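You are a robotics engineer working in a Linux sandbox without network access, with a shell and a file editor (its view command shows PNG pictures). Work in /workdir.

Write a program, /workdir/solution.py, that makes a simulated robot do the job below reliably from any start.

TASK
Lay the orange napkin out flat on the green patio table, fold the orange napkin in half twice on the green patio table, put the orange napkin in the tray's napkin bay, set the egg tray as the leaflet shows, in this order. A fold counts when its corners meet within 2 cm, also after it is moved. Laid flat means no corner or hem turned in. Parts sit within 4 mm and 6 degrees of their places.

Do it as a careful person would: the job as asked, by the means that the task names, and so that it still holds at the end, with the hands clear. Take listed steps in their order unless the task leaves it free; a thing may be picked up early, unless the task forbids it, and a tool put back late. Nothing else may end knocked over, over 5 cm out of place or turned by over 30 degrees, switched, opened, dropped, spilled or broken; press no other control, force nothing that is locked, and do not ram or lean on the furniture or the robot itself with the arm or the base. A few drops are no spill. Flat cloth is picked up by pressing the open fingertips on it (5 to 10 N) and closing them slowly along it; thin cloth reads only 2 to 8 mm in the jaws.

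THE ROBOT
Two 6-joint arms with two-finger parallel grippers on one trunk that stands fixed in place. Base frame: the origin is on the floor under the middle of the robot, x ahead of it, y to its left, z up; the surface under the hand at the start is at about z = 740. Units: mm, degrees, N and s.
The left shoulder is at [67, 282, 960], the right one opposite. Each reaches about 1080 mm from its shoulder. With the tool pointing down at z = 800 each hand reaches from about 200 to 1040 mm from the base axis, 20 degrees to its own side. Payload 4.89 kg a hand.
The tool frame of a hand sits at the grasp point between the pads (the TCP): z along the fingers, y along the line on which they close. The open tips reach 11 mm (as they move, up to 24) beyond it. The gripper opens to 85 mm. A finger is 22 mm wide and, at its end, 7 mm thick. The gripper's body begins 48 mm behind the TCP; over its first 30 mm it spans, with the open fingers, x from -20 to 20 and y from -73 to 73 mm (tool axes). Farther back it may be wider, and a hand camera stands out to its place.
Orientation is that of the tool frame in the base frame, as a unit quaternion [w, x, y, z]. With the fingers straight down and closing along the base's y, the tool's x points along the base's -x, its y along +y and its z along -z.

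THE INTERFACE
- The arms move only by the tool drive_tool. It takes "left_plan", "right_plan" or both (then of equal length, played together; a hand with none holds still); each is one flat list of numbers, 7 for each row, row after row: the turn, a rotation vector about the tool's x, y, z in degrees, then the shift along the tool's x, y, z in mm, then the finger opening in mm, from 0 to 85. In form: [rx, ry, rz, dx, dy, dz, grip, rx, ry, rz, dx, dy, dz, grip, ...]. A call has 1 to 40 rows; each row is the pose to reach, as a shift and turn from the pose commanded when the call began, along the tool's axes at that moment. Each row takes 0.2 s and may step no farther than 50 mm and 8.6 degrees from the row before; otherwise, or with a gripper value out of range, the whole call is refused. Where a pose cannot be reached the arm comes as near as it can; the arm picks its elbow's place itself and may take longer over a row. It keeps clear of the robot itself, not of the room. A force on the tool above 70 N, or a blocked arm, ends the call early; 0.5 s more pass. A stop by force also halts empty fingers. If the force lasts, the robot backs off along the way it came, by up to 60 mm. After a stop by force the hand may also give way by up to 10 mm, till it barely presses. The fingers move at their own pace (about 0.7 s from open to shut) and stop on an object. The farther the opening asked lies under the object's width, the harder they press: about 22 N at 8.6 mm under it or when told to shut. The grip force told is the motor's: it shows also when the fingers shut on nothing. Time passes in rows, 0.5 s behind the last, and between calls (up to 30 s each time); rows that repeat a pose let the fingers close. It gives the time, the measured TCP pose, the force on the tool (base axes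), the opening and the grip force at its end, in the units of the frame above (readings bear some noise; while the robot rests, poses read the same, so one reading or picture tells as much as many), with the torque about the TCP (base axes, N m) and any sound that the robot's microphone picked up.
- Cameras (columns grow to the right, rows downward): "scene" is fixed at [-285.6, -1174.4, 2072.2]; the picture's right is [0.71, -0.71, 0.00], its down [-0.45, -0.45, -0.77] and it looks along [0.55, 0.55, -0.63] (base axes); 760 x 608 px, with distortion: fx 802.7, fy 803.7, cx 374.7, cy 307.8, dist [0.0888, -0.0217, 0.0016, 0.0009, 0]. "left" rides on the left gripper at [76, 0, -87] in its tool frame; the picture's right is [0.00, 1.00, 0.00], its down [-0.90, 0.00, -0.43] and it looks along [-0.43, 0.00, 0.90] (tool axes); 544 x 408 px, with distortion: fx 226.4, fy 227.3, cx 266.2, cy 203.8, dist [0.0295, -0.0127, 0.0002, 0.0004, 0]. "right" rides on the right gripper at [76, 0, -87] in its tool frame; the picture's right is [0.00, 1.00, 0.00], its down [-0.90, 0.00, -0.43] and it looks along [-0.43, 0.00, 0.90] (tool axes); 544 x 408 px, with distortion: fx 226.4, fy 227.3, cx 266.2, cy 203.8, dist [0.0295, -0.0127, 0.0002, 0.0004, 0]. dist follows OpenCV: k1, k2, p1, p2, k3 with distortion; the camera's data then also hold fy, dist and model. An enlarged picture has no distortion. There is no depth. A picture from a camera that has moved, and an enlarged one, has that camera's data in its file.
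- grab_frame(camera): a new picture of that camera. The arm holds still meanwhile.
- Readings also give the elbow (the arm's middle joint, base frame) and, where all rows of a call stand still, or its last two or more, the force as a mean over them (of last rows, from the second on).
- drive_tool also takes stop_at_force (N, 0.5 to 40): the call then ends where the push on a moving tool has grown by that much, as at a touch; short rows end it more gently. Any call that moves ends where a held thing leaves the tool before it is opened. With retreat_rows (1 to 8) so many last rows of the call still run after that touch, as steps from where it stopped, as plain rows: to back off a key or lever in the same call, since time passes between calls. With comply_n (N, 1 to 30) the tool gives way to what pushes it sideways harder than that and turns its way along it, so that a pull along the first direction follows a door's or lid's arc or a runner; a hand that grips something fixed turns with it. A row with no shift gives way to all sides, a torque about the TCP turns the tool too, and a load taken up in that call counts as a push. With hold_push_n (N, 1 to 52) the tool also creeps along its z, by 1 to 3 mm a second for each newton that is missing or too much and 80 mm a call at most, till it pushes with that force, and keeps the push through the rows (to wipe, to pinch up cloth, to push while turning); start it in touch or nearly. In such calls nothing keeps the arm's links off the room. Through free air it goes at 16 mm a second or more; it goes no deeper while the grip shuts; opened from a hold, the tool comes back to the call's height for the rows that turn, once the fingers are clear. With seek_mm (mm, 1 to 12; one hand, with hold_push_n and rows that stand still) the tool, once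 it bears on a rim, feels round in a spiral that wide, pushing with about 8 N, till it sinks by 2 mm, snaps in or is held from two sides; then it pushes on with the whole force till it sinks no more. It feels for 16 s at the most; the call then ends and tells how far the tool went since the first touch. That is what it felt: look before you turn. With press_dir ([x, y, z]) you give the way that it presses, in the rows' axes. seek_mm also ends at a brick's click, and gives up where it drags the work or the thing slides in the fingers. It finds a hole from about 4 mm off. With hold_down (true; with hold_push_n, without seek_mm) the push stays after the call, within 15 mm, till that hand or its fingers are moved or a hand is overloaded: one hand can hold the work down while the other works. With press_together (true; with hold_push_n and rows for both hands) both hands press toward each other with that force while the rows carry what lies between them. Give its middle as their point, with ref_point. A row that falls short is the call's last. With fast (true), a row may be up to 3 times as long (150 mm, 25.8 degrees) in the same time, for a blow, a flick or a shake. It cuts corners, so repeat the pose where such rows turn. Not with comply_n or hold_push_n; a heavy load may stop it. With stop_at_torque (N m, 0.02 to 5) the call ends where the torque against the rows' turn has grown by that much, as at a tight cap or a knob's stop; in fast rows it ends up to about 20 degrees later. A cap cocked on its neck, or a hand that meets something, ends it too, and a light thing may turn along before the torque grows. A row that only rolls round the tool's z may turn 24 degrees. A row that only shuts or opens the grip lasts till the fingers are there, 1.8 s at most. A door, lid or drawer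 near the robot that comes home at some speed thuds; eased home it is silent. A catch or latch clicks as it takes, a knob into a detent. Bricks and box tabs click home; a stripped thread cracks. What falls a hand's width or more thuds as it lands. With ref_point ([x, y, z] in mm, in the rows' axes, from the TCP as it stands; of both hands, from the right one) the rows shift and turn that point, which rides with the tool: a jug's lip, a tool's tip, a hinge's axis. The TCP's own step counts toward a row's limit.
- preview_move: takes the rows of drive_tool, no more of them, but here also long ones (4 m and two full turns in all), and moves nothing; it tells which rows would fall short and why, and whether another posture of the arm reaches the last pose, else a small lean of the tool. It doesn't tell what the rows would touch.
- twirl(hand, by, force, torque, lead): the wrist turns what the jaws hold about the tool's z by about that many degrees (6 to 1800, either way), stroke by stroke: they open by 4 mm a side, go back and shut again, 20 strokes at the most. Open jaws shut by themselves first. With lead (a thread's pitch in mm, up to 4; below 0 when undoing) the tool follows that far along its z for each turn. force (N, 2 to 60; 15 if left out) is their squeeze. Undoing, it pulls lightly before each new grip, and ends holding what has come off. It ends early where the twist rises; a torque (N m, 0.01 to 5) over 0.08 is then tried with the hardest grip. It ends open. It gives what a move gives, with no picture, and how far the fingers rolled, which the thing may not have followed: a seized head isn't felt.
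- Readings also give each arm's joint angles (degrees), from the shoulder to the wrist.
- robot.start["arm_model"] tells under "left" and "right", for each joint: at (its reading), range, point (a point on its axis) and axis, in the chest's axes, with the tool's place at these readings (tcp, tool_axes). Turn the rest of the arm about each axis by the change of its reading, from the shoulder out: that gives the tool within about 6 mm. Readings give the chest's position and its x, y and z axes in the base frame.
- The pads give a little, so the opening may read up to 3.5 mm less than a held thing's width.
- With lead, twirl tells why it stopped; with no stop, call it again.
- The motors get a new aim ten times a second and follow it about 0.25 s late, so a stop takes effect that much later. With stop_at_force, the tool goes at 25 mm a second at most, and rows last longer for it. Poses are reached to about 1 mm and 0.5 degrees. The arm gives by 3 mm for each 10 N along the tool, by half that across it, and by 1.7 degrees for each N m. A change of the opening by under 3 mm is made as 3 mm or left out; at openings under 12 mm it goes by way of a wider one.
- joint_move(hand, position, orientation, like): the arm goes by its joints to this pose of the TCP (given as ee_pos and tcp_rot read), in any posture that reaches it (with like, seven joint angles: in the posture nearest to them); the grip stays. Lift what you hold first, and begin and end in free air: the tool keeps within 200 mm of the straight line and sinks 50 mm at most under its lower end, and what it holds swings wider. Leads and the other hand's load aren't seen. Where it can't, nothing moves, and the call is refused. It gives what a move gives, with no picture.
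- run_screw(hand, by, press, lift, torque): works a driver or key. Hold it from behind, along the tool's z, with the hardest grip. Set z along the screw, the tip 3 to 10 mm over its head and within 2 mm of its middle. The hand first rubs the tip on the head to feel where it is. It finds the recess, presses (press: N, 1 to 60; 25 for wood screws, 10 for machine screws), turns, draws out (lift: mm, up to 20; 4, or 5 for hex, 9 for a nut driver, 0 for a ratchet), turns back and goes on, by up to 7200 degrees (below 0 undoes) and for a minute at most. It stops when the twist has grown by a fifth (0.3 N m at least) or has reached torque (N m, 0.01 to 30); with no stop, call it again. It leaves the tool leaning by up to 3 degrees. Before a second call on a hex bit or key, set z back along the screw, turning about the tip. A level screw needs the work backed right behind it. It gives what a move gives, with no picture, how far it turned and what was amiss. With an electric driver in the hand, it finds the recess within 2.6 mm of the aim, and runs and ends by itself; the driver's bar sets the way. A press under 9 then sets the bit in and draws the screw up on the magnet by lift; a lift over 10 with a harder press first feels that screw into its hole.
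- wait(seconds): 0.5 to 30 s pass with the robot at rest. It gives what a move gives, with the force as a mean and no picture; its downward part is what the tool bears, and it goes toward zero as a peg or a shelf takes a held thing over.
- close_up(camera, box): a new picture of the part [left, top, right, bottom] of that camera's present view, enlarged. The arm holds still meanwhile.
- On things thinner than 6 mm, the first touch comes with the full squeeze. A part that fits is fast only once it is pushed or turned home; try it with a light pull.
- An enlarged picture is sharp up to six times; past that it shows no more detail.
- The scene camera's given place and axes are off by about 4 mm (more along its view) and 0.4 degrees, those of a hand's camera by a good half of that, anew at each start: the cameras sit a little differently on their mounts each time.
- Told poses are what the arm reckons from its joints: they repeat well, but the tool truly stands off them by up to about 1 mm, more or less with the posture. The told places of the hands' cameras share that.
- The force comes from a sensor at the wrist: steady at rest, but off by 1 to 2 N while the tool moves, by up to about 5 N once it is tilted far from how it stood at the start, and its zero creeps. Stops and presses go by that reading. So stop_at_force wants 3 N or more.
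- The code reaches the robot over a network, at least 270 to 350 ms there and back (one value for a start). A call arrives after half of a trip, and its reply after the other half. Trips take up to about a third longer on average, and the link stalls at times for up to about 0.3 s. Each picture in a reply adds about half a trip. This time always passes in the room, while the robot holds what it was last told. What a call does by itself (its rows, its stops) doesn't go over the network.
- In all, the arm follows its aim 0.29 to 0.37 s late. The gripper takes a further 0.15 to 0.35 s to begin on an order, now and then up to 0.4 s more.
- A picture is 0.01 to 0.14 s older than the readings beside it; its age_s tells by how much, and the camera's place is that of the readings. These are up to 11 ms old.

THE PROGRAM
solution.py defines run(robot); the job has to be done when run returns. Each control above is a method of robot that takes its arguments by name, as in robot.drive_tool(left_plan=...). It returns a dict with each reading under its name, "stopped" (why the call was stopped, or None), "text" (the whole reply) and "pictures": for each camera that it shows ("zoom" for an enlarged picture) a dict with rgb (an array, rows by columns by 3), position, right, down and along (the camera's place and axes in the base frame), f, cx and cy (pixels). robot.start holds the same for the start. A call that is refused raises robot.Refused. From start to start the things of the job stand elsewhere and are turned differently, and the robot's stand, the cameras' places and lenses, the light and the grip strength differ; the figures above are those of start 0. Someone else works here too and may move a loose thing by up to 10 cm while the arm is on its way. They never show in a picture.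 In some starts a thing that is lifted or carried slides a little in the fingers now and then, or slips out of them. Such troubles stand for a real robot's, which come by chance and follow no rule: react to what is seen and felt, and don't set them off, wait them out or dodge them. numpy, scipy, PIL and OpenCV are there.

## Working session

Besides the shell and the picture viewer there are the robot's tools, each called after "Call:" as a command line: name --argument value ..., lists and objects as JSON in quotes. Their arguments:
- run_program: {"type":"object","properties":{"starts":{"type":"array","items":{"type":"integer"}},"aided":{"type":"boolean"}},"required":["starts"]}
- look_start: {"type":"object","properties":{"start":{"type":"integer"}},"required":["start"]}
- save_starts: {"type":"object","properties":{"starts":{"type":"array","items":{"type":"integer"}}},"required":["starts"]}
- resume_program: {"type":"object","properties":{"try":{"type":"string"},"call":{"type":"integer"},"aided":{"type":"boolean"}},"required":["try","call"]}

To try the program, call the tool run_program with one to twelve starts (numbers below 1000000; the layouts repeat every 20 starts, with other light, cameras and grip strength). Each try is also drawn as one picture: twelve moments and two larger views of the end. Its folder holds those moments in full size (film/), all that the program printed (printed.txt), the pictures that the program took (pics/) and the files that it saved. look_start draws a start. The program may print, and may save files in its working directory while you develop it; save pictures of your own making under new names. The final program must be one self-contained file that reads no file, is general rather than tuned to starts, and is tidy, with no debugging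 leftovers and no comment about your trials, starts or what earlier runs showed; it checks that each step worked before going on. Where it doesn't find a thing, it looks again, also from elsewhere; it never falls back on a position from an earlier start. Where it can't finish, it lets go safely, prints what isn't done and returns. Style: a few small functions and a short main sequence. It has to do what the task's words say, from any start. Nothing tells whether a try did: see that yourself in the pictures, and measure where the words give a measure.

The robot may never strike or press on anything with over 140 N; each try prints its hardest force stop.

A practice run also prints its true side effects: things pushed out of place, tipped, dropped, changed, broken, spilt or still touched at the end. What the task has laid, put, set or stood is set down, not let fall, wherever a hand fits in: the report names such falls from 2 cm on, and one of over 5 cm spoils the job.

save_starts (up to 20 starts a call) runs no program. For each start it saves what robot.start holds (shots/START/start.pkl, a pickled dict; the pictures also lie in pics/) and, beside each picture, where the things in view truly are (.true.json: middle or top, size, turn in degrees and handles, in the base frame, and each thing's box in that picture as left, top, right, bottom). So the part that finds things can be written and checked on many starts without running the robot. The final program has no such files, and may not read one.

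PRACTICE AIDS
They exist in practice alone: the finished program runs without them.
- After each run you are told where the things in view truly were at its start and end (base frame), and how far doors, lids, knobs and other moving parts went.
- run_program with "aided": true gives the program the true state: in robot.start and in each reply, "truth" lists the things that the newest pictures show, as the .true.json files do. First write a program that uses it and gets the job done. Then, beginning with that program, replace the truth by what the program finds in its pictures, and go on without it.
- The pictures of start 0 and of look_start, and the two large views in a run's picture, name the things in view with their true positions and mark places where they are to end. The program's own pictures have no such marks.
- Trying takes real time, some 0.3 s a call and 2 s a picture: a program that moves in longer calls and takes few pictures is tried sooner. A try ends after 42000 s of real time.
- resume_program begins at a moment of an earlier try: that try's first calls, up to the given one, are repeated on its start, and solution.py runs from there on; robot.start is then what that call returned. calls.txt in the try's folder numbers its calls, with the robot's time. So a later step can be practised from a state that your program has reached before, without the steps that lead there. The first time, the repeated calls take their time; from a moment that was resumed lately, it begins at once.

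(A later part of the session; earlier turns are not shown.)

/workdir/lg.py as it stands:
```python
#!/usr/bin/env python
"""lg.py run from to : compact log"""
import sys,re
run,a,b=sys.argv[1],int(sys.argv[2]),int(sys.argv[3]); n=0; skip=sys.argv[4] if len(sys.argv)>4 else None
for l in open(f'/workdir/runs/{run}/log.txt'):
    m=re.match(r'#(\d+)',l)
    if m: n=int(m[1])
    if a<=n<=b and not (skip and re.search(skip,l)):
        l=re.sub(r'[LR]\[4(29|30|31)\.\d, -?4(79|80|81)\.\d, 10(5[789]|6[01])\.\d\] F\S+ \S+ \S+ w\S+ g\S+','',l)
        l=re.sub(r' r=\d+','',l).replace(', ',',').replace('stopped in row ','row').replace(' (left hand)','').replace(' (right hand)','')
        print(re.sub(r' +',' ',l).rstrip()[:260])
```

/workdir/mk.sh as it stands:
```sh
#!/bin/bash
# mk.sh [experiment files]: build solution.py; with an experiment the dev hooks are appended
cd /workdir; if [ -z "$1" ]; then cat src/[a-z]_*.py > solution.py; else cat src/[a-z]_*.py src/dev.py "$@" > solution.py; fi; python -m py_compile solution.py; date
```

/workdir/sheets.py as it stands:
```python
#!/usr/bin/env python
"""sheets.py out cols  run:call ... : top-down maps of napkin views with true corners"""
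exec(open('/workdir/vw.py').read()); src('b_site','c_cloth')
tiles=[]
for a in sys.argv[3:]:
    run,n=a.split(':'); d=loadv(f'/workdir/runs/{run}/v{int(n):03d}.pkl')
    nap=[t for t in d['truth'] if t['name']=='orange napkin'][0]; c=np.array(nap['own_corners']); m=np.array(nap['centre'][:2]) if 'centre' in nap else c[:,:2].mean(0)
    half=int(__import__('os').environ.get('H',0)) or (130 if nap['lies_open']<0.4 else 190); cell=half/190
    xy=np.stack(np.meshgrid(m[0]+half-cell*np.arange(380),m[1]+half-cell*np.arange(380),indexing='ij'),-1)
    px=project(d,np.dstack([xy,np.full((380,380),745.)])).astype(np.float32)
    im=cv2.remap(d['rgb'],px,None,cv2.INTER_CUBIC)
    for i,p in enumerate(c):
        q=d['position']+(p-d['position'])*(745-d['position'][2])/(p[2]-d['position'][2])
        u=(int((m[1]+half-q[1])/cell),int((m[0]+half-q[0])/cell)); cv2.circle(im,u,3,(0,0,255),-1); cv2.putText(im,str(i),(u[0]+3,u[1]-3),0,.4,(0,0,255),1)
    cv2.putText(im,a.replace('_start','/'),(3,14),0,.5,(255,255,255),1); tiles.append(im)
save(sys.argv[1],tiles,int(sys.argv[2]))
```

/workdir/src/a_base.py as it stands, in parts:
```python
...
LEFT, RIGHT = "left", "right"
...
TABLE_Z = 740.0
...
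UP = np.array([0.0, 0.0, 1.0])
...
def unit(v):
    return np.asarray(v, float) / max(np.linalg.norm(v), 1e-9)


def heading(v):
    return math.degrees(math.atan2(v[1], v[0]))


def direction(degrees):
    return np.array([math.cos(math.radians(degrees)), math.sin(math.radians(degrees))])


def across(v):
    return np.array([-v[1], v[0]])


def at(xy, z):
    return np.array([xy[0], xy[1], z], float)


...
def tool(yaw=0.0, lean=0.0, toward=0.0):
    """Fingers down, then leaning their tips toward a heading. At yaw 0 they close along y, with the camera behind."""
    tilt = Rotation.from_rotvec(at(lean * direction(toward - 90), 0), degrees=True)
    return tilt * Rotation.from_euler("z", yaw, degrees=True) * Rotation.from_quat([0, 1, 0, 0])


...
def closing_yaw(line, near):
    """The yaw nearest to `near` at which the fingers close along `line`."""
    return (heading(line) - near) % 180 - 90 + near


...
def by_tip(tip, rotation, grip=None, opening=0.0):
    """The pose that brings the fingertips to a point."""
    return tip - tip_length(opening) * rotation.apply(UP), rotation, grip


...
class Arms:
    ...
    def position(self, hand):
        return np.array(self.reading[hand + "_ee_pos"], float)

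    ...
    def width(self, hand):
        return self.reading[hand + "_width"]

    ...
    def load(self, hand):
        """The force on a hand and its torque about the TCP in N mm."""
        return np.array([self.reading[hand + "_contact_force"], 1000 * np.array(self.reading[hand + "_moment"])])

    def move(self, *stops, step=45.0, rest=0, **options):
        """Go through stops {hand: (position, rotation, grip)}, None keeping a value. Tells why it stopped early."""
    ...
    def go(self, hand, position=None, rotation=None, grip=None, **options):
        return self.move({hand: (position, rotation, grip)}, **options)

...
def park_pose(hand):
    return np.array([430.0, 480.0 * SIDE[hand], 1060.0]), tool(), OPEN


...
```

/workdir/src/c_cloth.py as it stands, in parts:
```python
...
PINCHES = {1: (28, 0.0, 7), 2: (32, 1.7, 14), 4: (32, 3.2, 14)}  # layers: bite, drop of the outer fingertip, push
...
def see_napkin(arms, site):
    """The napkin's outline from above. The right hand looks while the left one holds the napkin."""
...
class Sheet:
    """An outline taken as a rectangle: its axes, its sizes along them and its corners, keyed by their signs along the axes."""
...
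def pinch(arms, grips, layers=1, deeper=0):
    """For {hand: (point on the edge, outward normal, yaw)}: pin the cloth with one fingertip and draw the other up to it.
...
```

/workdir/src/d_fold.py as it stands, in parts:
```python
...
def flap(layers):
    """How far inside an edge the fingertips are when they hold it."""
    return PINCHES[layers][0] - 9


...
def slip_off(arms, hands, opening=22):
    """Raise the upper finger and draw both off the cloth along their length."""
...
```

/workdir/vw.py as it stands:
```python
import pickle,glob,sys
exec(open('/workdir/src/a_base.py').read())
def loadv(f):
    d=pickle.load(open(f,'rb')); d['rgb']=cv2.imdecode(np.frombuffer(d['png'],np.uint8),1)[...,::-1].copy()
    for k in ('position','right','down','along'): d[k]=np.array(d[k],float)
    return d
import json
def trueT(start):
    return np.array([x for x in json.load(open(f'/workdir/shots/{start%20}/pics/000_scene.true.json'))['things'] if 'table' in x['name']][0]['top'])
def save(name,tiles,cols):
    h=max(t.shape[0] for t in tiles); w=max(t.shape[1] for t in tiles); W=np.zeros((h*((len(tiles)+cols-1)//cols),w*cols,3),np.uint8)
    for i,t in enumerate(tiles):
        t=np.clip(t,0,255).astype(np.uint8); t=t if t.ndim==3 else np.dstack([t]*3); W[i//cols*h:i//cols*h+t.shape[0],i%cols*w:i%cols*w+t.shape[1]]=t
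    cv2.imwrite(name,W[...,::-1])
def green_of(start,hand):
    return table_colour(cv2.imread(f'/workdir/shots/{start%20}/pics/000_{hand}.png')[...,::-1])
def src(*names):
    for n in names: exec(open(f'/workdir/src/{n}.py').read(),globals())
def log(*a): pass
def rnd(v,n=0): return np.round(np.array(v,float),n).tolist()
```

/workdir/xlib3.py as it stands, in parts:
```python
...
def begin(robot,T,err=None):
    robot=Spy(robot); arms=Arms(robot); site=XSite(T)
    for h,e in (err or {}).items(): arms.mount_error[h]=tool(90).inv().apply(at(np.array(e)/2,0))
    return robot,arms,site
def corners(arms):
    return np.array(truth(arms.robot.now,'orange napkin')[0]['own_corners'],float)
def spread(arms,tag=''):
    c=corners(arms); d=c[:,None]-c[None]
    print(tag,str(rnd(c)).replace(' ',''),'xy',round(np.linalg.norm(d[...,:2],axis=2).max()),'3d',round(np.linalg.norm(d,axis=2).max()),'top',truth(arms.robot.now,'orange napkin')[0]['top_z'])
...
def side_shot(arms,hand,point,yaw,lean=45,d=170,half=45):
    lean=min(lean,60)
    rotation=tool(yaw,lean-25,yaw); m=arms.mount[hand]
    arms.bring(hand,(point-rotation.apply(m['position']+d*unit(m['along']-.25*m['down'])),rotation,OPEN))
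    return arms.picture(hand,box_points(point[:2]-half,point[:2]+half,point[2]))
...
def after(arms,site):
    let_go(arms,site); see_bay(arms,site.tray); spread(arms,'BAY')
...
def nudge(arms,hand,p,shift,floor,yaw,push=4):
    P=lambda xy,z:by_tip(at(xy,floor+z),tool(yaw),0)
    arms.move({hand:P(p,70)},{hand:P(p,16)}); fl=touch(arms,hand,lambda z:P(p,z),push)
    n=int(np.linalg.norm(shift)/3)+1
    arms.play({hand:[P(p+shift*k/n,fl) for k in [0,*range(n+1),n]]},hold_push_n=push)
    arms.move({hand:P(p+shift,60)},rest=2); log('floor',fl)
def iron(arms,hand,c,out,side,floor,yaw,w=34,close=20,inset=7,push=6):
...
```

View /workdir/v/a.png

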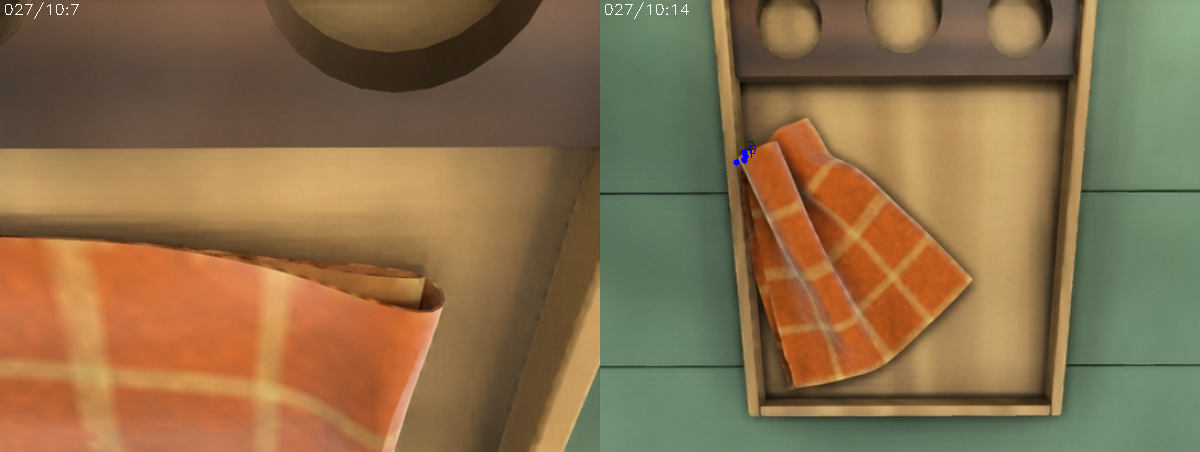

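```bash
cd /workdir
cat >> xlib3.py <<'E'
def corner_drag(arms,site,s,H=60,deeper=4,lean=20,h0=45):
    n=unit(s.axes.sum(0)); yaw=closing_yaw(n,-45)
    pinch(arms,{LEFT:(s.corners[1,1]-5*n,n,yaw)},4,deeper); spread(arms,'pinched w%s'%arms.width(LEFT))
    d=unit(site.tray.axes.sum(0)); start=arms.position(LEFT)[:2]; end=site.tray.bay+(111-flap(4)-deeper)*d
    def pose(xy,z,l,h): return {LEFT:by_tip(at(xy,TABLE_Z+z),tool(h-90,l,h+180))}
    A=end-250*d
    arms.move(pose(start,25,5,heading(n)),pose(start+30*direction(80),H-10,lean,60),pose((start+A)/2+[0,30],H,lean,75),pose(A,H+5,lean,60),step=20); spread(arms,'at rim w%s'%arms.width(LEFT))
    arms.move(pose(end-170*d,H+15,lean,45),pose(end-90*d,H+5,lean,45),pose(end-35*d,40,25,45),pose(end,22,25,45),step=18); spread(arms,'laid')
    slip_off(arms,[LEFT],28)
E
cat > x7.py <<'E'
PINCHES[4]=(32,2.1,14)
def run(robot):
    robot,arms,site=begin(robot,(830,120),{LEFT:(-1.6,-1.4),RIGHT:(2.6,-1.1)})
    s=Sheet(see_napkin(arms,site)); corner_drag(arms,site,s); after(arms,site)
E
./mk.sh xlib3.py x7.py
```

```text
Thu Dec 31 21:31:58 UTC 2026
```

Call:
resume_program --try "020_start10" --call 196 --aided true

```text
start 10: the program ran to its end; ended at 535 s after 18 calls; force stops 0; side effects: none; picture: runs/028_start10/film.png
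truly, at the start (base frame, mm): orange napkin middle [737.0, 188.0, 760.0], its own corners [[707.0, 221.0, 741.0], [647.0, 138.0, 746.0], [801.0, 136.0, 741.0], [855.0, 250.0, 741.0]], 27% lying open; green patio table top [830.0, 120.0, 740.0], turned -90.0 degrees; tray's napkin bay top [749.0, 458.0, 746.0], turned -90.0 degrees; egg cup middle [663.0, -272.0, 762.0], turned 178.0 degrees; boiled egg middle [717.0, -127.0, 768.0], turned -30.0 degrees; egg cup middle [828.0, -41.0, 762.0], turned -64.0 degrees; boiled egg middle [569.0, -36.0, 768.0], turned -64.0 degrees; salt pot middle [700.0, -61.0, 767.0], turned 33.0 degrees; pepper pot middle [586.0, -136.0, 767.0], turned 97.0 degrees; honey pot middle [918.0, -87.0, 762.0], turned -10.0 degrees; honey pot lid middle [602.0, -399.0, 756.0], turned -1.0 degrees; egg tray middle [688.0, 458.0, 753.0], turned -90.0 degrees
truly, at the end (base frame, mm): orange napkin middle [738.0, 467.0, 749.0], its own corners [[654.0, 403.0, 748.0], [655.0, 404.0, 747.0], [654.0, 409.0, 762.0], [655.0, 408.0, 762.0]], 25% lying open; green patio table top [830.0, 120.0, 740.0], turned -90.0 degrees; tray's napkin bay top [749.0, 458.0, 746.0], turned -90.0 degrees; egg cup middle [663.0, -272.0, 762.0], turned 178.0 degrees; boiled egg middle [707.0, -196.0, 760.0], turned -4.0 degrees; egg cup middle [898.0, -283.0, 762.0], turned -64.0 degrees; boiled egg middle [730.0, -326.0, 768.0], turned -64.0 degrees; salt pot middle [563.0, -270.0, 767.0], turned 92.0 degrees; pepper pot middle [590.0, -186.0, 767.0], turned 112.0 degrees; honey pot middle [899.0, -185.0, 762.0], turned -10.0 degrees; honey pot lid middle [602.0, -399.0, 756.0], turned -1.0 degrees; egg tray middle [688.0, 458.0, 753.0], turned -90.0 degrees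; divider board middle [635.0, -613.0, 776.0], turned -90.0 degrees; cane plate middle [548.0, -660.0, 757.0], turned -90.0 degrees; divider board middle [635.0, -707.0, 776.0], turned -90.0 degrees; grooved shelf board middle [685.0, -660.0, 776.0], turned -90.0 degrees
pinched w4.0 [[513,-18,741],[514,-17,741],[515,-16,757],[514,-17,757]] xy 3 3d 16 top 759.0
at rim w4.0 [[549,199,741],[550,199,741],[549,201,757],[549,200,757]] xy 2 3d 16 top 814.0
laid [[654,403,748],[655,404,747],[654,409,762],[655,407,762]] xy 6 3d 16 top 774.0
BAY [[654,403,748],[655,404,747],[654,409,762],[655,408,762]] xy 6 3d 16 top 763.0
```

```bash
cd /workdir; grep "level" runs/028_start10/log.txt; grep "pinch\|corner_drag\|slip\|sheet" runs/028_start10/log.txt | sed 's/ r=[0-9]*//; s/, /,/g; s/STOP stopped in row//' | cut -c1-150; H=125 ./sheets.py v/a.png 2 028_start10:5 028_start10:18
```

```text
   level 2.1 -2 [-0.9, -0.6, 13.6]
   sheet [164,163] area 0.257 gap 9 blunt 6 turn 5 [[508,-27],[493,131],[669,-16],[657,145]]
#6 pinch t=502.1 L[644.7,130.0,799.4] F[0.7,-0.1,0.0] w41.5 g0.0  [[513,-20,741],[514,-19,741],[512,-18,757],[512,-19,757]] M[0.01,0.11,0.03]
#7 pinch t=505.3 L[644.6,130.1,763.6] F[0.6,-0.3,1.5] w41.5 g0.0  11 (left hand): touch [[513,-20,741],[514,-19,741],[512,-18,757],[512,-19,757]] M[0.
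#8 pinch t=507.5 L[644.7,130.4,763.2] F[-0.2,-0.7,13.6] w42.5 g1.8  [[513,-20,741],[514,-19,741],[512,-18,757],[512,-19,757]] M[0.02,0.21,0.02]
#9 pinch t=511.1 L[634.2,116.9,765.2] F[3.2,2.1,12.2] w4.0 g7.8  [[513,-18,741],[514,-17,741],[515,-16,757],[514,-17,757]] M[-0.01,0.11,0.02]
#10 pinch t=512.7 L[634.2,116.9,765.2] F[3.3,2.0,12.3] w4.0 g7.5  [[513,-18,741],[514,-17,741],[515,-16,757],[514,-17,757]] M[0.01,0.14,0.01]
#11 corner_drag t=516.9 L[632.8,347.8,823.1] F[0.4,-0.9,-0.8] w4.0 g7.3  [[549,199,741],[550,199,741],[549,201,757],[549,200,757]]
#12 corner_drag t=521.3 L[815.3,524.6,782.8] F[0.7,-0.3,-0.6] w4.0 g7.5  [[654,403,748],[655,404,747],[654,409,762],[655,407,762]]
#13 slip_off t=522.9 L[810.9,520.4,786.0] F[1.2,0.0,-0.4] w28.0 g0.0  [[654,403,748],[655,404,747],[654,409,762],[655,407,762]]
#14 slip_off t=525.6 L[819.4,529.2,897.0] F[0.7,0.0,-1.1] w28.0 g0.0  [[654,403,748],[655,404,747],[654,409,762],[655,408,762]]
   sheet [161,163] area 0.247 gap 11 blunt 9 turn -8 [[650,404],[673,562],[809,380],[830,537]]
```

View /workdir/v/a.png

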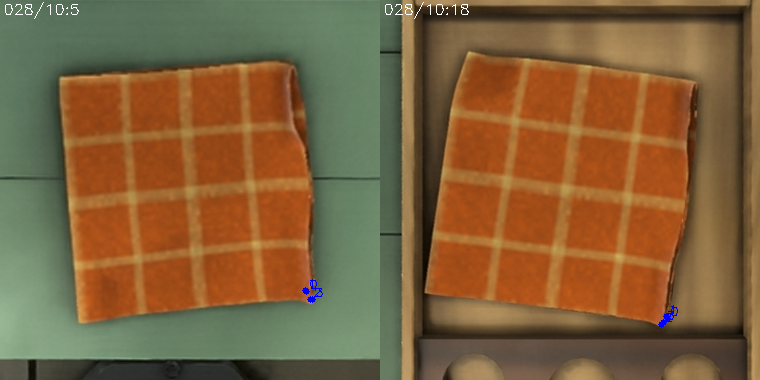

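```bash
cd /workdir; python - <<'E'
s=open('xlib3.py').read()
s=s.replace("end=site.tray.bay+(111-flap(4)-deeper)*d","end=site.tray.bay+(111-flap(4)-deeper)*d+3*across(-d)").replace("pose(end-170*d,H+15,lean,45),pose(end-90*d,H+5,lean,45),pose(end-35*d,40,25,45),pose(end,22,25,45)","pose(end-170*e,H+15,lean,52),pose(end-90*e,H+5,lean,52),pose(end-35*e,40,25,52),pose(end,22,25,52)").replace("    A=end-250*d","    e=direction(52); A=end-240*e")
open('xlib3.py','w').write(s)
E
cat > x8.py <<'E'
PINCHES[4]=(32,2.1,14)
def run(robot):
    robot,arms,site=begin(robot,(830,120),{LEFT:(-1.6,-1.4),RIGHT:(2.6,-1.1)})
    s=Sheet(see_napkin(arms,site)); ax,ay=s.axes; F=743; y=heading(ax)
    def C(i): return corners(arms)[i,:2]
    def shot(): side_shot(arms,RIGHT,at(C(0)+20*ay+5*ax,748),0,55,160,40); arms.go(RIGHT,arms.position(RIGHT)+50*UP)
    arms.go(LEFT,*park_pose(LEFT))
    iron(arms,RIGHT,C(0),-ay,ax,F,y,34,18,4,5); spread(arms,'iron'); shot()
    nudge(arms,RIGHT,C(0)+40*ay+30*ax,-8*ay,F,y,3); spread(arms,'nudge -y')
    nudge(arms,RIGHT,C(0)+40*ay+30*ax,8*ax,F,y,3); spread(arms,'nudge +x')
    nudge(arms,RIGHT,C(0)+40*ay+30*ax,-8*ax,F,y,3); spread(arms,'nudge -x')
    nudge(arms,RIGHT,C(0)+110*ay+20*ax,8*ay,F,y,3); spread(arms,'nudge +y'); shot()
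    s=Sheet(see_napkin(arms,site)); corner_drag(arms,site,s); after(arms,site)
E
./mk.sh xlib3.py x8.py
```

```text
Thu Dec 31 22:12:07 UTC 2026
```

Call:
resume_program --try "020_start10" --call 196 --aided true

```text
start 10: the program ran to its end; ended at 604 s after 51 calls; force stops 0; side effects: none; picture: runs/029_start10/film.png
truly, at the start (base frame, mm): orange napkin middle [737.0, 188.0, 760.0], its own corners [[707.0, 221.0, 741.0], [647.0, 138.0, 746.0], [801.0, 136.0, 741.0], [855.0, 250.0, 741.0]], 27% lying open; green patio table top [830.0, 120.0, 740.0], turned -90.0 degrees; tray's napkin bay top [749.0, 458.0, 746.0], turned -90.0 degrees; egg cup middle [663.0, -272.0, 762.0], turned 178.0 degrees; boiled egg middle [717.0, -127.0, 768.0], turned -30.0 degrees; egg cup middle [828.0, -41.0, 762.0], turned -64.0 degrees; boiled egg middle [569.0, -36.0, 768.0], turned -64.0 degrees; salt pot middle [700.0, -61.0, 767.0], turned 33.0 degrees; pepper pot middle [586.0, -136.0, 767.0], turned 97.0 degrees; honey pot middle [918.0, -87.0, 762.0], turned -10.0 degrees; honey pot lid middle [602.0, -399.0, 756.0], turned -1.0 degrees; egg tray middle [688.0, 458.0, 753.0], turned -90.0 degrees
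truly, at the end (base frame, mm): orange napkin middle [746.0, 458.0, 749.0], its own corners [[668.0, 387.0, 747.0], [669.0, 387.0, 747.0], [668.0, 391.0, 762.0], [670.0, 389.0, 761.0]], 26% lying open; green patio table top [830.0, 120.0, 740.0], turned -90.0 degrees; tray's napkin bay top [749.0, 458.0, 746.0], turned -90.0 degrees; egg cup middle [663.0, -272.0, 762.0], turned 178.0 degrees; boiled egg middle [707.0, -196.0, 760.0], turned -4.0 degrees; egg cup middle [898.0, -283.0, 762.0], turned -64.0 degrees; boiled egg middle [730.0, -326.0, 768.0], turned -64.0 degrees; salt pot middle [563.0, -270.0, 767.0], turned 92.0 degrees; pepper pot middle [590.0, -186.0, 767.0], turned 112.0 degrees; honey pot middle [899.0, -185.0, 762.0], turned -10.0 degrees; honey pot lid middle [602.0, -399.0, 756.0], turned -1.0 degrees; egg tray middle [688.0, 458.0, 753.0], turned -90.0 degrees; divider board middle [635.0, -613.0, 776.0], turned -90.0 degrees; cane plate middle [548.0, -660.0, 757.0], turned -90.0 degrees; divider board middle [635.0, -707.0, 776.0], turned -90.0 degrees; grooved shelf board middle [685.0, -660.0, 776.0], turned -90.0 degrees
iron [[512,-20,741],[513,-19,741],[512,-20,753],[513,-22,754]] xy 3 3d 13 top 756.0
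nudge -y [[513,-27,741],[515,-27,741],[514,-28,753],[515,-30,754]] xy 4 3d 13 top 756.0
nudge +x [[522,-29,741],[523,-28,741],[522,-29,753],[523,-31,754]] xy 3 3d 13 top 755.0
nudge -x [[513,-28,741],[514,-28,741],[513,-29,753],[514,-30,754]] xy 2 3d 13 top 757.0
nudge +y [[508,-21,741],[509,-21,741],[508,-22,753],[509,-23,754]] xy 2 3d 13 top 757.0
pinched w4.5 [[509,-19,741],[510,-19,741],[509,-20,753],[510,-21,754]] xy 2 3d 13 top 758.0
at rim w4.5 [[563,194,741],[564,194,741],[563,193,754],[564,192,755]] xy 2 3d 14 top 816.0
laid [[668,387,747],[669,387,747],[668,391,762],[670,389,761]] xy 4 3d 16 top 776.0
BAY [[668,387,747],[669,387,747],[668,391,762],[670,389,761]] xy 4 3d 16 top 765.0
```

```bash
cd /workdir
for a in "018_start12 216 219" "018_start9 288 291" "018_start2 275 278" "018_start18 112 116"; do set -- $a; echo "== $1"; ./lg.py $1 $2 $3 | sed 's/ r=[0-9]*//; s/, /,/g' | cut -c1-260; done
```

```text
== 018_start12
#216 lay_across t=613.7 L[580.2,223.2,1089.8] F[-0.6,0.6,0.9] w1.6 g11.1 R[579.0,-140.4,1091.1] F[-0.8,-0.1,-0.5] w1.6 g44.0
#217 lay_across t=620.0 L[748.6,224.6,772.5] F[-0.5,0.7,0.3] w1.6 g10.9 R[751.7,-128.6,773.5] F[-1.5,-0.6,-0.3] w1.6 g43.6
#218 slide_off t=622.1 R[754.3,-128.5,774.2] F[-5.7,1.1,2.5] w29.2 g0.1 STOP row5: the force on the tool passed its limit at 80 N (the readings are from stops so far: 1,the hardest at 80 N
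#219 see_napkin t=625.2 R[667.7,-32.8,1163.6] F[0.6,-0.7,0.0] w84.8 g0.1 stops so far: 1,the hardest at 80 N
== 018_start9
#288 lay_across t=877.9 L[582.2,223.9,1090.0] F[1.3,-2.6,0.5] w2.3 g5.4 R[581.9,-139.0,1090.2] F[0.0,0.4,-0.6] w3.1 g9.9
#289 lay_across t=885.2 L[750.2,228.0,771.4] F[1.3,-2.1,0.7] w2.3 g5.1 R[750.9,-127.4,772.0] F[-0.6,-0.6,0.5] w3.1 g9.1
#290 slide_off t=887.5 R[755.6,-126.5,773.9] F[-0.5,3.7,5.4] w29.6 g0.0 STOP row5: the force on the tool passed its limit at 84 N (the readings are from stops so far: 1,the hardest at 84 N
#291 see_napkin t=890.5 R[673.1,-29.8,1162.3] F[-0.6,-1.6,-1.2] w85.3 g0.0 stops so far: 1,the hardest at 84 N
== 018_start2
#275 pinch t=731.6 L[409.1,244.8,763.3] F[0.0,-0.2,2.4] w44.0 g0.1 STOP row11: touch [[361,-55,742],[423,-50,758],[418,254,749],[384,255,741]] M[0.06,0.0,0.01]
#276 pinch t=733.7 L[409.0,244.2,762.5] F[-1.1,-1.8,14.9] w45.1 g3.6 [[361,-55,742],[423,-50,758],[417,254,749],[384,255,741]] M[-0.18,0.11,0.03]
#277 pinch t=737.2 L[408.1,227.6,766.2] F[0.5,-0.9,1.9] w2.4 g34.5 STOP row13: the force on the tool passed its limit at 87 N (the readings are from [[361,-54,742],[424,-48,756],[422,227,765],[383,245,741]] M[0.1,0.07,0.0] stops so far: 1,the hardest at 87 N
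#278 pinch t=738.9 L[408.0,227.5,766.0] F[0.2,-0.9,1.5] w2.4 g34.2 [[361,-54,742],[424,-48,756],[422,227,765],[383,245,741]] M[0.08,0.05,0.02] stops so far: 1,the hardest at 87 N
== 018_start18
#112 pinch t=273.4 L[394.6,225.0,799.1] F[-0.3,0.0,0.2] w44.1 g0.1 [[382,-80,742],[379,-75,742],[368,239,741],[371,226,742]] M[0.01,-0.02,0.01]
#113 pinch t=276.6 L[393.3,223.8,762.7] F[-0.5,0.2,2.5] w44.1 g0.2 STOP row11: touch [[382,-80,742],[379,-75,742],[368,238,741],[371,226,742]] M[0.0,0.0,0.01]
#114 pinch t=278.8 L[393.1,223.9,762.3] F[-0.6,0.1,14.8] w45.2 g2.4 [[382,-80,742],[379,-75,742],[368,238,741],[371,227,742]] M[0.01,0.09,0.01]
#115 pinch t=281.5 L[392.8,211.0,765.8] F[-0.2,0.0,1.4] w10.7 g8.1 STOP row10: the force on the tool passed its limit at 79 N (the readings are from [[381,-77,742],[378,-73,742],[370,219,742],[369,214,753]] M[0.0,-0.05,0.02] stops so far: 1,the hardest at 79 N
#116 pinch t=283.5 L[392.7,211.0,765.5] F[-0.5,0.1,1.0] w8.7 g24.5 [[381,-77,742],[378,-73,742],[369,217,741],[371,212,747]] M[0.01,-0.06,0.03] stops so far: 1,the hardest at 79 N
```

```bash
cd /workdir; ./lg.py 018_start2 100 124 'bring|release' | sed 's/ r=[0-9]*//; s/, /,/g;s/ M\[.*//' | cut -c1-230; cat fl.py | head -30
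```

```text
#100 smooth_corners t=275.8 L[680.1,268.5,765.1] F[-0.4,-0.1,2.8] w0.0 g25.5 R[669.7,-22.7,765.5] F[-1.6,0.4,2.5] w0.0 g27.2
#101 smooth_corners t=277.4 L[680.2,268.5,893.6] F[0.1,-0.7,-0.2] w0.0 g25.1 R[669.7,-22.8,893.9] F[-0.6,0.7,-0.4] w0.0 g26.2
#103 see_napkin close_up [[693,275,743],[668,-29,752],[370,-29,741],[381,288,741]] 0.98 753.0
 sheet [323,317] area 0.993 gap 16 blunt 7 turn -1 [[368,-29],[378,287],[680,-31],[695,281]]
#104 pinch t=285.9 L[684.3,264.1,799.2] F[0.3,-0.3,0.6] w36.5 g0.0 R[671.0,-14.5,796.3] F[-0.1,0.5,-0.3] w35.9 g0.1 [[693,275,743],[668,-29,752],[370,-29,741],[381,288,741]]
#105 pinch t=288.0 L[683.9,264.1,771.2] F[0.4,-0.4,0.4] w36.5 g0.0 R[670.9,-13.6,772.2] F[-0.4,-0.1,-0.5] w35.9 g0.1 [[693,275,743],[668,-29,752],[370,-29,741],[381,288,741]]
#106 pinch t=289.8 L[685.5,264.0,764.1] F[-0.1,-0.4,1.5] w36.5 g0.4 STOP row4: touch [[693,275,742],[668,-29,752],[370,-29,741],[381,288,741]]
#107 pinch t=291.6 R[671.1,-13.5,764.5] F[-0.3,-0.6,1.0] w35.9 g0.7 STOP row4: touch [[693,275,742],[668,-29,752],[370,-29,741],[381,288,741]]
#108 pinch t=294.4 L[667.5,264.0,765.2] F[2.0,-0.8,6.5] w1.9 g35.2 R[652.4,-12.1,767.2] F[1.6,0.7,8.0] w1.6 g34.3 [[668,276,741],[652,-26,751],[371,-28,741],[385,287,741]]
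#109 pinch t=296.1 L[667.5,264.1,765.2] F[2.0,-0.9,6.5] w1.9 g34.8 R[652.4,-12.1,767.2] F[1.7,0.6,8.4] w1.6 g35.0 [[668,276,741],[652,-26,751],[371,-28,741],[385,287,741]]
#110 swing t=298.3 L[629.9,265.0,831.9] F[0.0,-1.3,-0.3] w1.9 g34.6 R[615.3,-13.6,828.5] F[-0.1,1.2,-0.8] w1.6 g34.6 [[630,277,808],[615,-28,813],[368,-28,741],[387,287,741]]
#111 see_corner close_up [[630,277,808],[615,-27,813],[368,-28,741],[387,287,741]] 0.82 819.0
 corner left (1,1) 0 None
#112 see_corner close_up [[630,277,808],[615,-27,813],[368,-28,741],[387,287,741]] 0.82 819.0
 corner right (1,-1) 0 None
#113 swing t=303.3 L[429.7,270.4,833.9] F[0.4,-3.7,0.7] w1.9 g35.0 R[413.4,-12.9,830.0] F[-0.3,1.0,0.5] w1.6 g35.2 [[436,282,811],[422,-27,817],[362,-28,741],[392,285,741]]
#114 see_corner close_up [[437,282,811],[422,-27,816],[362,-28,741],[392,285,741]] 0.45 821.0
 corner left (-1,1) 864 ([389,284],[11,-4])
#115 see_corner close_up [[437,282,811],[422,-27,817],[362,-28,741],[392,285,741]] 0.45 822.0
 corner right (-1,-1) 1476 ([363,-27],[-5,1])
#116 swing t=306.4 L[400.8,268.8,773.9] F[0.4,-3.3,0.6] w1.9 g34.9 R[368.1,-13.0,769.9] F[-0.4,-0.5,1.5] w1.6 g34.2 [[409,280,751],[377,-27,757],[354,-28,741],[396,280,741]]
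#117 SNAP grab_frame [[409,280,751],[377,-27,757],[354,-28,741],[396,280,741]] 0.44 762.0
#118 slip_off t=308.6 L[405.0,268.4,774.1] F[0.3,-0.9,0.9] w21.9 g0.1 R[372.2,-13.1,771.9] F[-1.0,-2.7,1.2] w21.6 g0.0 [[420,280,746],[386,-26,756],[353,-27,741],[396,281,741]]
#119 slip_off t=311.1 L[395.4,269.8,889.4] F[0.3,-0.8,0.3] w21.9 g0.0 R[353.4,-12.8,881.5] F[-1.4,-3.0,0.6] w21.6 g0.0 [[420,280,746],[389,-27,756],[353,-27,741],[396,281,741]]
#123 see_napkin close_up [[420,280,746],[389,-27,756],[353,-27,741],[396,281,741]] 0.44 756.0
 sheet [145,326] area 0.445 gap 9 blunt 5 turn -7 [[351,-32],[395,289],[491,-51],[527,273]]
#124 second_fold t=323.7 [[420,280,746],[389,-27,756],[353,-27,741],[396,281,741]]
#!/usr/bin/env python
import sys,re
for run in sys.argv[1:]:
    print('==',run); out=''; prev=None; L=open(f'/workdir/runs/{run}/log.txt').read().split('\n')
    for i,l in enumerate(L):
        m=re.match(r'#(\d+) (\S+)',l)
        if m: n=m[1]
        if l.startswith('   sheet'): out+=f"\n{n}: S{l.split()[4]} "
        elif l.startswith(('   tail','   neigh')): out+=l.strip().replace(', ',',').replace('neighbour','nb')+' '
        elif m and ' t=' in l:
            w=''.join(f"{h}{x}" for h,x in re.findall(r'([LR])\[[^F]*F\S+ \S+ \S+ w(\S+)',l) if float(x)<12)
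            nxt=re.match(r'#(\d+) (\S+)',L[i+1])
            if m[2] in('pinch','lay_tail','lay_across','swing','smooth_corners','carry_to_bay') and (not nxt or nxt[2]!=m[2]): out+=f"{m[2][:8]}({w}) "
            if 'STOP' in l and 'touch' not in l: out+='<'+l.split('STOP')[1].strip()[:46]+'> '
            if 'out of reach' in l: out+='<reach> '
    print(out.strip())
```

```bash
cd /workdir; ./fl.py 018_start9 018_start12 | cut -c1-260 | head -44
```

```text
== 018_start9
54: S0.234 pinch(L2.3) lay_tail(L2.3) tail [595,188] 139 [54,24] 235 
67: S0.234 pinch(L2.3) lay_tail(L2.1) tail [590,136] 108 [67,11] 289 
80: S0.283 pinch(L2.1) lay_tail(L2.1) tail [562,84] 127 [125,61] 340 lay_tail(L2.1) tail [599,57] 128 [23,156] 368 
98: S0.507 pinch(L2.1) lay_tail(L2.1) tail [645,86] 136 [41,119] 341 lay_tail(L2.1) tail [647,61] 124 [43,23] 366 
116: S0.389 pinch(L3.6) lay_tail(L2.1) tail [622,88] 127 [49,23] 336 lay_tail(L2.1) tail [634,100] 140 [27,65] 325 
134: S0.363 pinch(L3.1) lay_tail(L2.7) tail [540,73] 119 [13,15] 356 pinch(R2.1) lay_acro(L2.7R2.1) nb [539,6] 85 [270,278] 305 pinch(R2.1) lay_acro(L2.3R2.1) 
165: S0.976 smooth_c(L0.0R0.0) 
170: S0.995 pinch(L1.7) lay_tail(L1.7) tail [630,42] 108 [97,18] 383 pinch(R1.7) lay_acro(L1.7R1.7) nb [521,41] 106 [24,297] 294 pinch(R2.1) lay_acro(L1.7R2.1) 
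201: S0.982 smooth_c(L0.0R0.0) 
206: S0.986 pinch(L2.1) lay_tail(L2.1) tail [683,47] 123 [17,25] 386 lay_tail(L1.7) tail [622,33] 106 [106,24] 392 pinch(R2.3) lay_acro(L1.7R2.3) nb [569,22] 145 [28,24] 273 pinch(R2.1) lay_acro(L1.7R2.1) 
242: S0.932 smooth_c(L0.0R0.0) 
247: S0.942 pinch(L0.0) 
255: S0.938 pinch(L2.1) lay_tail(L2.1) tail [587,86] 135 [34,27] 339 lay_tail(L2.1) tail [497,110] 120 [70,58] 330 
273: S0.389 pinch(L2.3) lay_tail(L2.3) tail [598,83] 120 [27,37] 340 pinch(R3.1) lay_acro(L2.3R3.1) <stopped in row 5 (right hand): the force on th> nb [569,33] 129 [240,13] 267 pinch(R2.7) lay_acro(L2.3R2.1) 
304: S0.974 pinch(L1.7) lay_tail(L1.7) tail [659,80] 113 [27,34] 350 pinch(R4.4) lay_acro(L1.7R2.3) nb [560,68] 152 [20,29] 248 pinch(R2.3) lay_acro(L1.7R2.3) 
335: S0.92 pinch(L4.8) lay_tail(L1.7)
== 018_start12
45: S0.265 pinch(L2.0) lay_tail(L1.6) tail [634,105] 92 [83,36] 319 
58: S0.234 pinch(L0.0) 
66: S0.228 pinch(L2.4) lay_tail(L2.4) tail [541,150] 92 [54,34] 277 
79: S0.218 pinch(L2.4) lay_tail(L2.4) tail [599,47] 93 [32,128] 375 pinch(R2.0) lay_acro(L2.4R2.0) nb [559,3] 95 [274,207] 292 pinch(R2.4) lay_acro(L2.4R2.4) 
110: S0.969 smooth_c(L0.0R0.0) 
115: S0.972 pinch(L2.0R2.0) lay_acro(L2.0R2.0) 
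129: S0.959 smooth_c(L0.0R0.0) 
134: S0.964 pinch(L1.6) lay_tail(L1.6) tail [530,42] 85 [31,154] 385 pinch(R2.0) lay_acro(L1.6R2.0) nb [529,38] 138 [40,233] 290 pinch(R2.4) lay_acro(L1.6R2.4) 
165: S0.958 pinch(L2.4R1.6) lay_acro(L2.4R1.6) 
179: S0.977 smooth_c(L0.0R0.0) 
184: S0.978 pinch(L1.6) lay_tail(L1.6) tail [533,21] 88 [19,164] 406 pinch(R0.0) 
201: S0.385 pinch(L1.6) lay_tail(L1.6) tail [527,25] 99 [24,24] 402 pinch(R1.6) lay_acro(L1.6R1.6) <stopped in row 5 (right hand): the force on th> nb [534,47] 109 [11,10] 278 pinch(R1.6) lay_acro(L1.6R1.6) 
232: S0.891 smooth_c(L0.0R0.0) 
237: S0.896 pinch(L2.0) lay_tail(L2.0) tail [627,39] 108 [115,11] 384 pinch(R2.0) lay_acro(L2.0R2.0) nb [548,27] 113 [37,166] 280 pinch(R2.0) lay_acro(L2.4R2.0) 
268: S0.962 smooth_c(L0.0R0.0) 
273: S0.964 pinch(L2.0R1.6) swing(L2.0R1.6) swing(L2.0R1.6) swing(L2.0R1.6) 
293: S0.487 pinch(L3.6) pinch(R8.0) swing(L2.4R8.0) swing(L2.4R8.0) swing(L2.4R8.0) 
319: S0.248 pinch(L2.4) carry_to(L2.4) 
332: S0.232 
337: S0.233
```

```bash
cd /workdir; H=190 ./sheets.py v/a.png 4 018_start9:170 018_start9:206 018_start9:247 018_start9:304 018_start12:115 018_start12:134 018_start12:184 018_start12:237; for a in 9:170 9:206 9:247 9:304 12:115 12:134 12:184 12:237; do grep -A1 "^#${a#*:} " runs/018_start${a%:*}/log.txt | tr '\n' ' ' | sed 's/, /,/g; s/see_napkin close_up//; s/turn.*//'; echo; done
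```

```text
#170  [[810,-85,752],[504,-49,741],[530,256,741],[828,209,747]] 0.97 754.0    sheet [323,319] area 0.995 gap 21 blunt 21 
#206  [[515,-110,741],[822,-83,753],[798,208,742],[520,194,741]] 0.97 753.0    sheet [320,318] area 0.986 gap 22 blunt 20 
#247  [[860,181,754],[572,218,761],[552,-74,751],[825,-70,741]] 0.91 761.0    sheet [315,317] area 0.942 gap 25 blunt 15 
#304  [[519,245,741],[529,-36,762],[811,-55,753],[802,220,741]] 0.94 762.0    sheet [319,318] area 0.974 gap 31 blunt 30 
#115  [[501,223,741],[511,-90,741],[808,-76,752],[794,205,741]] 0.97 752.0    sheet [319,315] area 0.972 gap 18 blunt 18 
#134  [[807,235,754],[803,-80,752],[504,-81,741],[522,212,751]] 0.97 754.0    sheet [311,317] area 0.964 gap 21 blunt 19 
#184  [[504,235,745],[818,230,745],[819,-75,749],[520,-63,756]] 0.97 756.0    sheet [317,318] area 0.978 gap 18 blunt 17 
#237  [[506,-91,741],[816,-74,743],[811,185,741],[515,213,741]] 0.9 760.0    sheet [318,307] area 0.896 gap 24 blunt 19 
```

View /workdir/v/a.png

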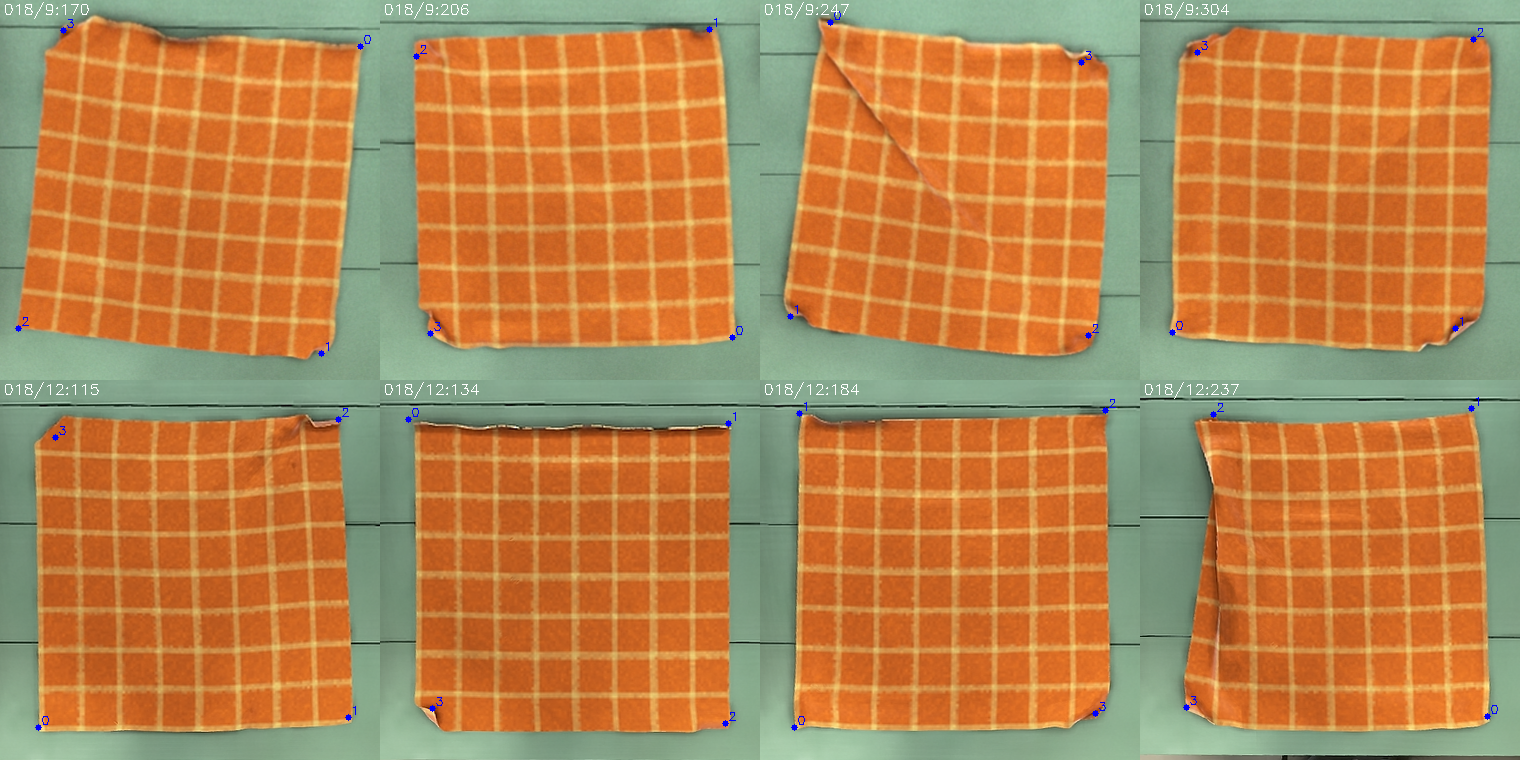

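```bash
cd /workdir; cat > /tmp/t.py <<'E'
import pickle,glob,sys,numpy as np
for run in sys.argv[1:]:
    last=None; pn=0
    for f in sorted(glob.glob(f'/workdir/runs/{run}/v*.pkl')):
        d=pickle.load(open(f,'rb')); t=[t for t in d['truth'] or [] if t['name']=='egg tray']
        if t:
            c=np.array([*t[0]['centre'][:2],t[0]['yaw']])
            if last is not None and np.abs(c-last).max()>2: print(run,pn,'->',f[-7:-4],c-last)
            last=c; pn=f[-7:-4]
E
python /tmp/t.py $(cd runs; ls -d 018_*)
```

```text
018_start10 183 -> 188 [-8. -9. -1.]
018_start18 286 -> 311 [ -34. -177.  -33.]
018_start6 182 -> 223 [-41.   3.  27.]
```

```bash
cd /workdir; ./lg.py 018_start18 285 300 'bring|release' | sed 's/ r=[0-9]*//; s/, /,/g;s/ M\[.*//' | cut -c1-200; ./fl.py 018_start6 | sed -n '8,12p' | cut -c1-250;  ./lg.py 018_start6 181 190 'bring|release' | sed 's/ r=[0-9]*//; s/, /,/g;s/ M\[.*//' | cut -c1-200
```

```text
#285 see_napkin t=706.8 R[559.1,-11.3,1163.6] F[-0.7,0.3,-0.5] w85.3 g0.0 stops so far: 1,the hardest at 79 N
#286 see_napkin close_up [[388,290,741],[410,278,741],[421,325,760],[452,323,772]] 0.21 869.0
 tail [395,279] 150 [20,72] 156
#290 see_napkin close_up [[389,289,741],[413,276,741],[423,324,761],[452,325,774]] 0.24 810.0
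 sheet [170,94] area 0.137 gap 24 blunt 20 turn 11 [[364,268],[347,360],[530,305],[512,391]]
#291 pinch t=720.3 L[515.2,329.8,800.5] F[-0.8,0.0,0.6] w36.0 g0.1 [[389,289,741],[413,276,741],[423,324,761],[452,325,774]]
#292 pinch t=722.6 L[515.3,329.3,781.2] F[-1.0,-0.2,1.9] w36.0 g0.4 STOP row7: touch [[397,284,741],[414,273,741],[424,323,761],[452,325,775]]
#296 see_napkin close_up [[397,284,741],[414,273,741],[424,323,761],[453,325,775]] 0.25 809.0
 sheet [172,96] area 0.136 gap 29 blunt 27 turn 11 [[365,265],[348,358],[533,297],[513,389]]
#297 pinch t=735.3 L[512.2,331.2,797.9] F[-0.5,-0.5,0.7] w48.7 g0.0 [[397,284,741],[414,273,741],[424,323,761],[453,325,775]]
#298 pinch t=737.5 L[512.4,331.7,779.4] F[-1.6,0.2,2.0] w48.1 g0.5 STOP row7: touch [[397,284,741],[414,273,741],[424,323,761],[453,325,775]]
163: S0.245 
165: S0.183 pinch(L0.0) 
173: S0.184 pinch(L3.0) lay_tail(L2.2) tail [607,130] 105 [15,26] 147 
188: S0.185 pinch() 
196: S0.183 pinch() 
#181 see_napkin t=452.9 R[737.8,-169.2,1164.7] F[-1.0,0.4,-0.4] w85.1 g0.0
#182 see_napkin close_up [[576,188,769],[653,146,782],[612,123,761],[628,212,758]] 0.17 883.0
 tail [607,130] 105 [15,26] 147
#186 see_napkin close_up [[574,189,772],[660,152,786],[615,123,760],[628,212,758]] 0.18 837.0
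#188 see_napkin close_up [[574,189,772],[660,152,786],[615,123,760],[628,212,758]] 0.18 837.0
 sheet [134,231] area 0.185 gap 70 blunt 47 turn -15 [[547,146],[612,368],[660,115],[714,337]]
#189 pinch t=472.1 L[629.4,246.5,799.3] F[-0.2,-0.4,1.4] w35.9 g0.0 [[574,194,777],[665,151,783],[620,123,761],[629,214,758]]
#190 pinch t=474.0 L[629.6,247.0,786.0] F[-0.2,-0.4,0.4] w35.9 g0.1 STOP row6: touch [[567,199,779],[665,155,780],[625,124,764],[629,216,757]]
```

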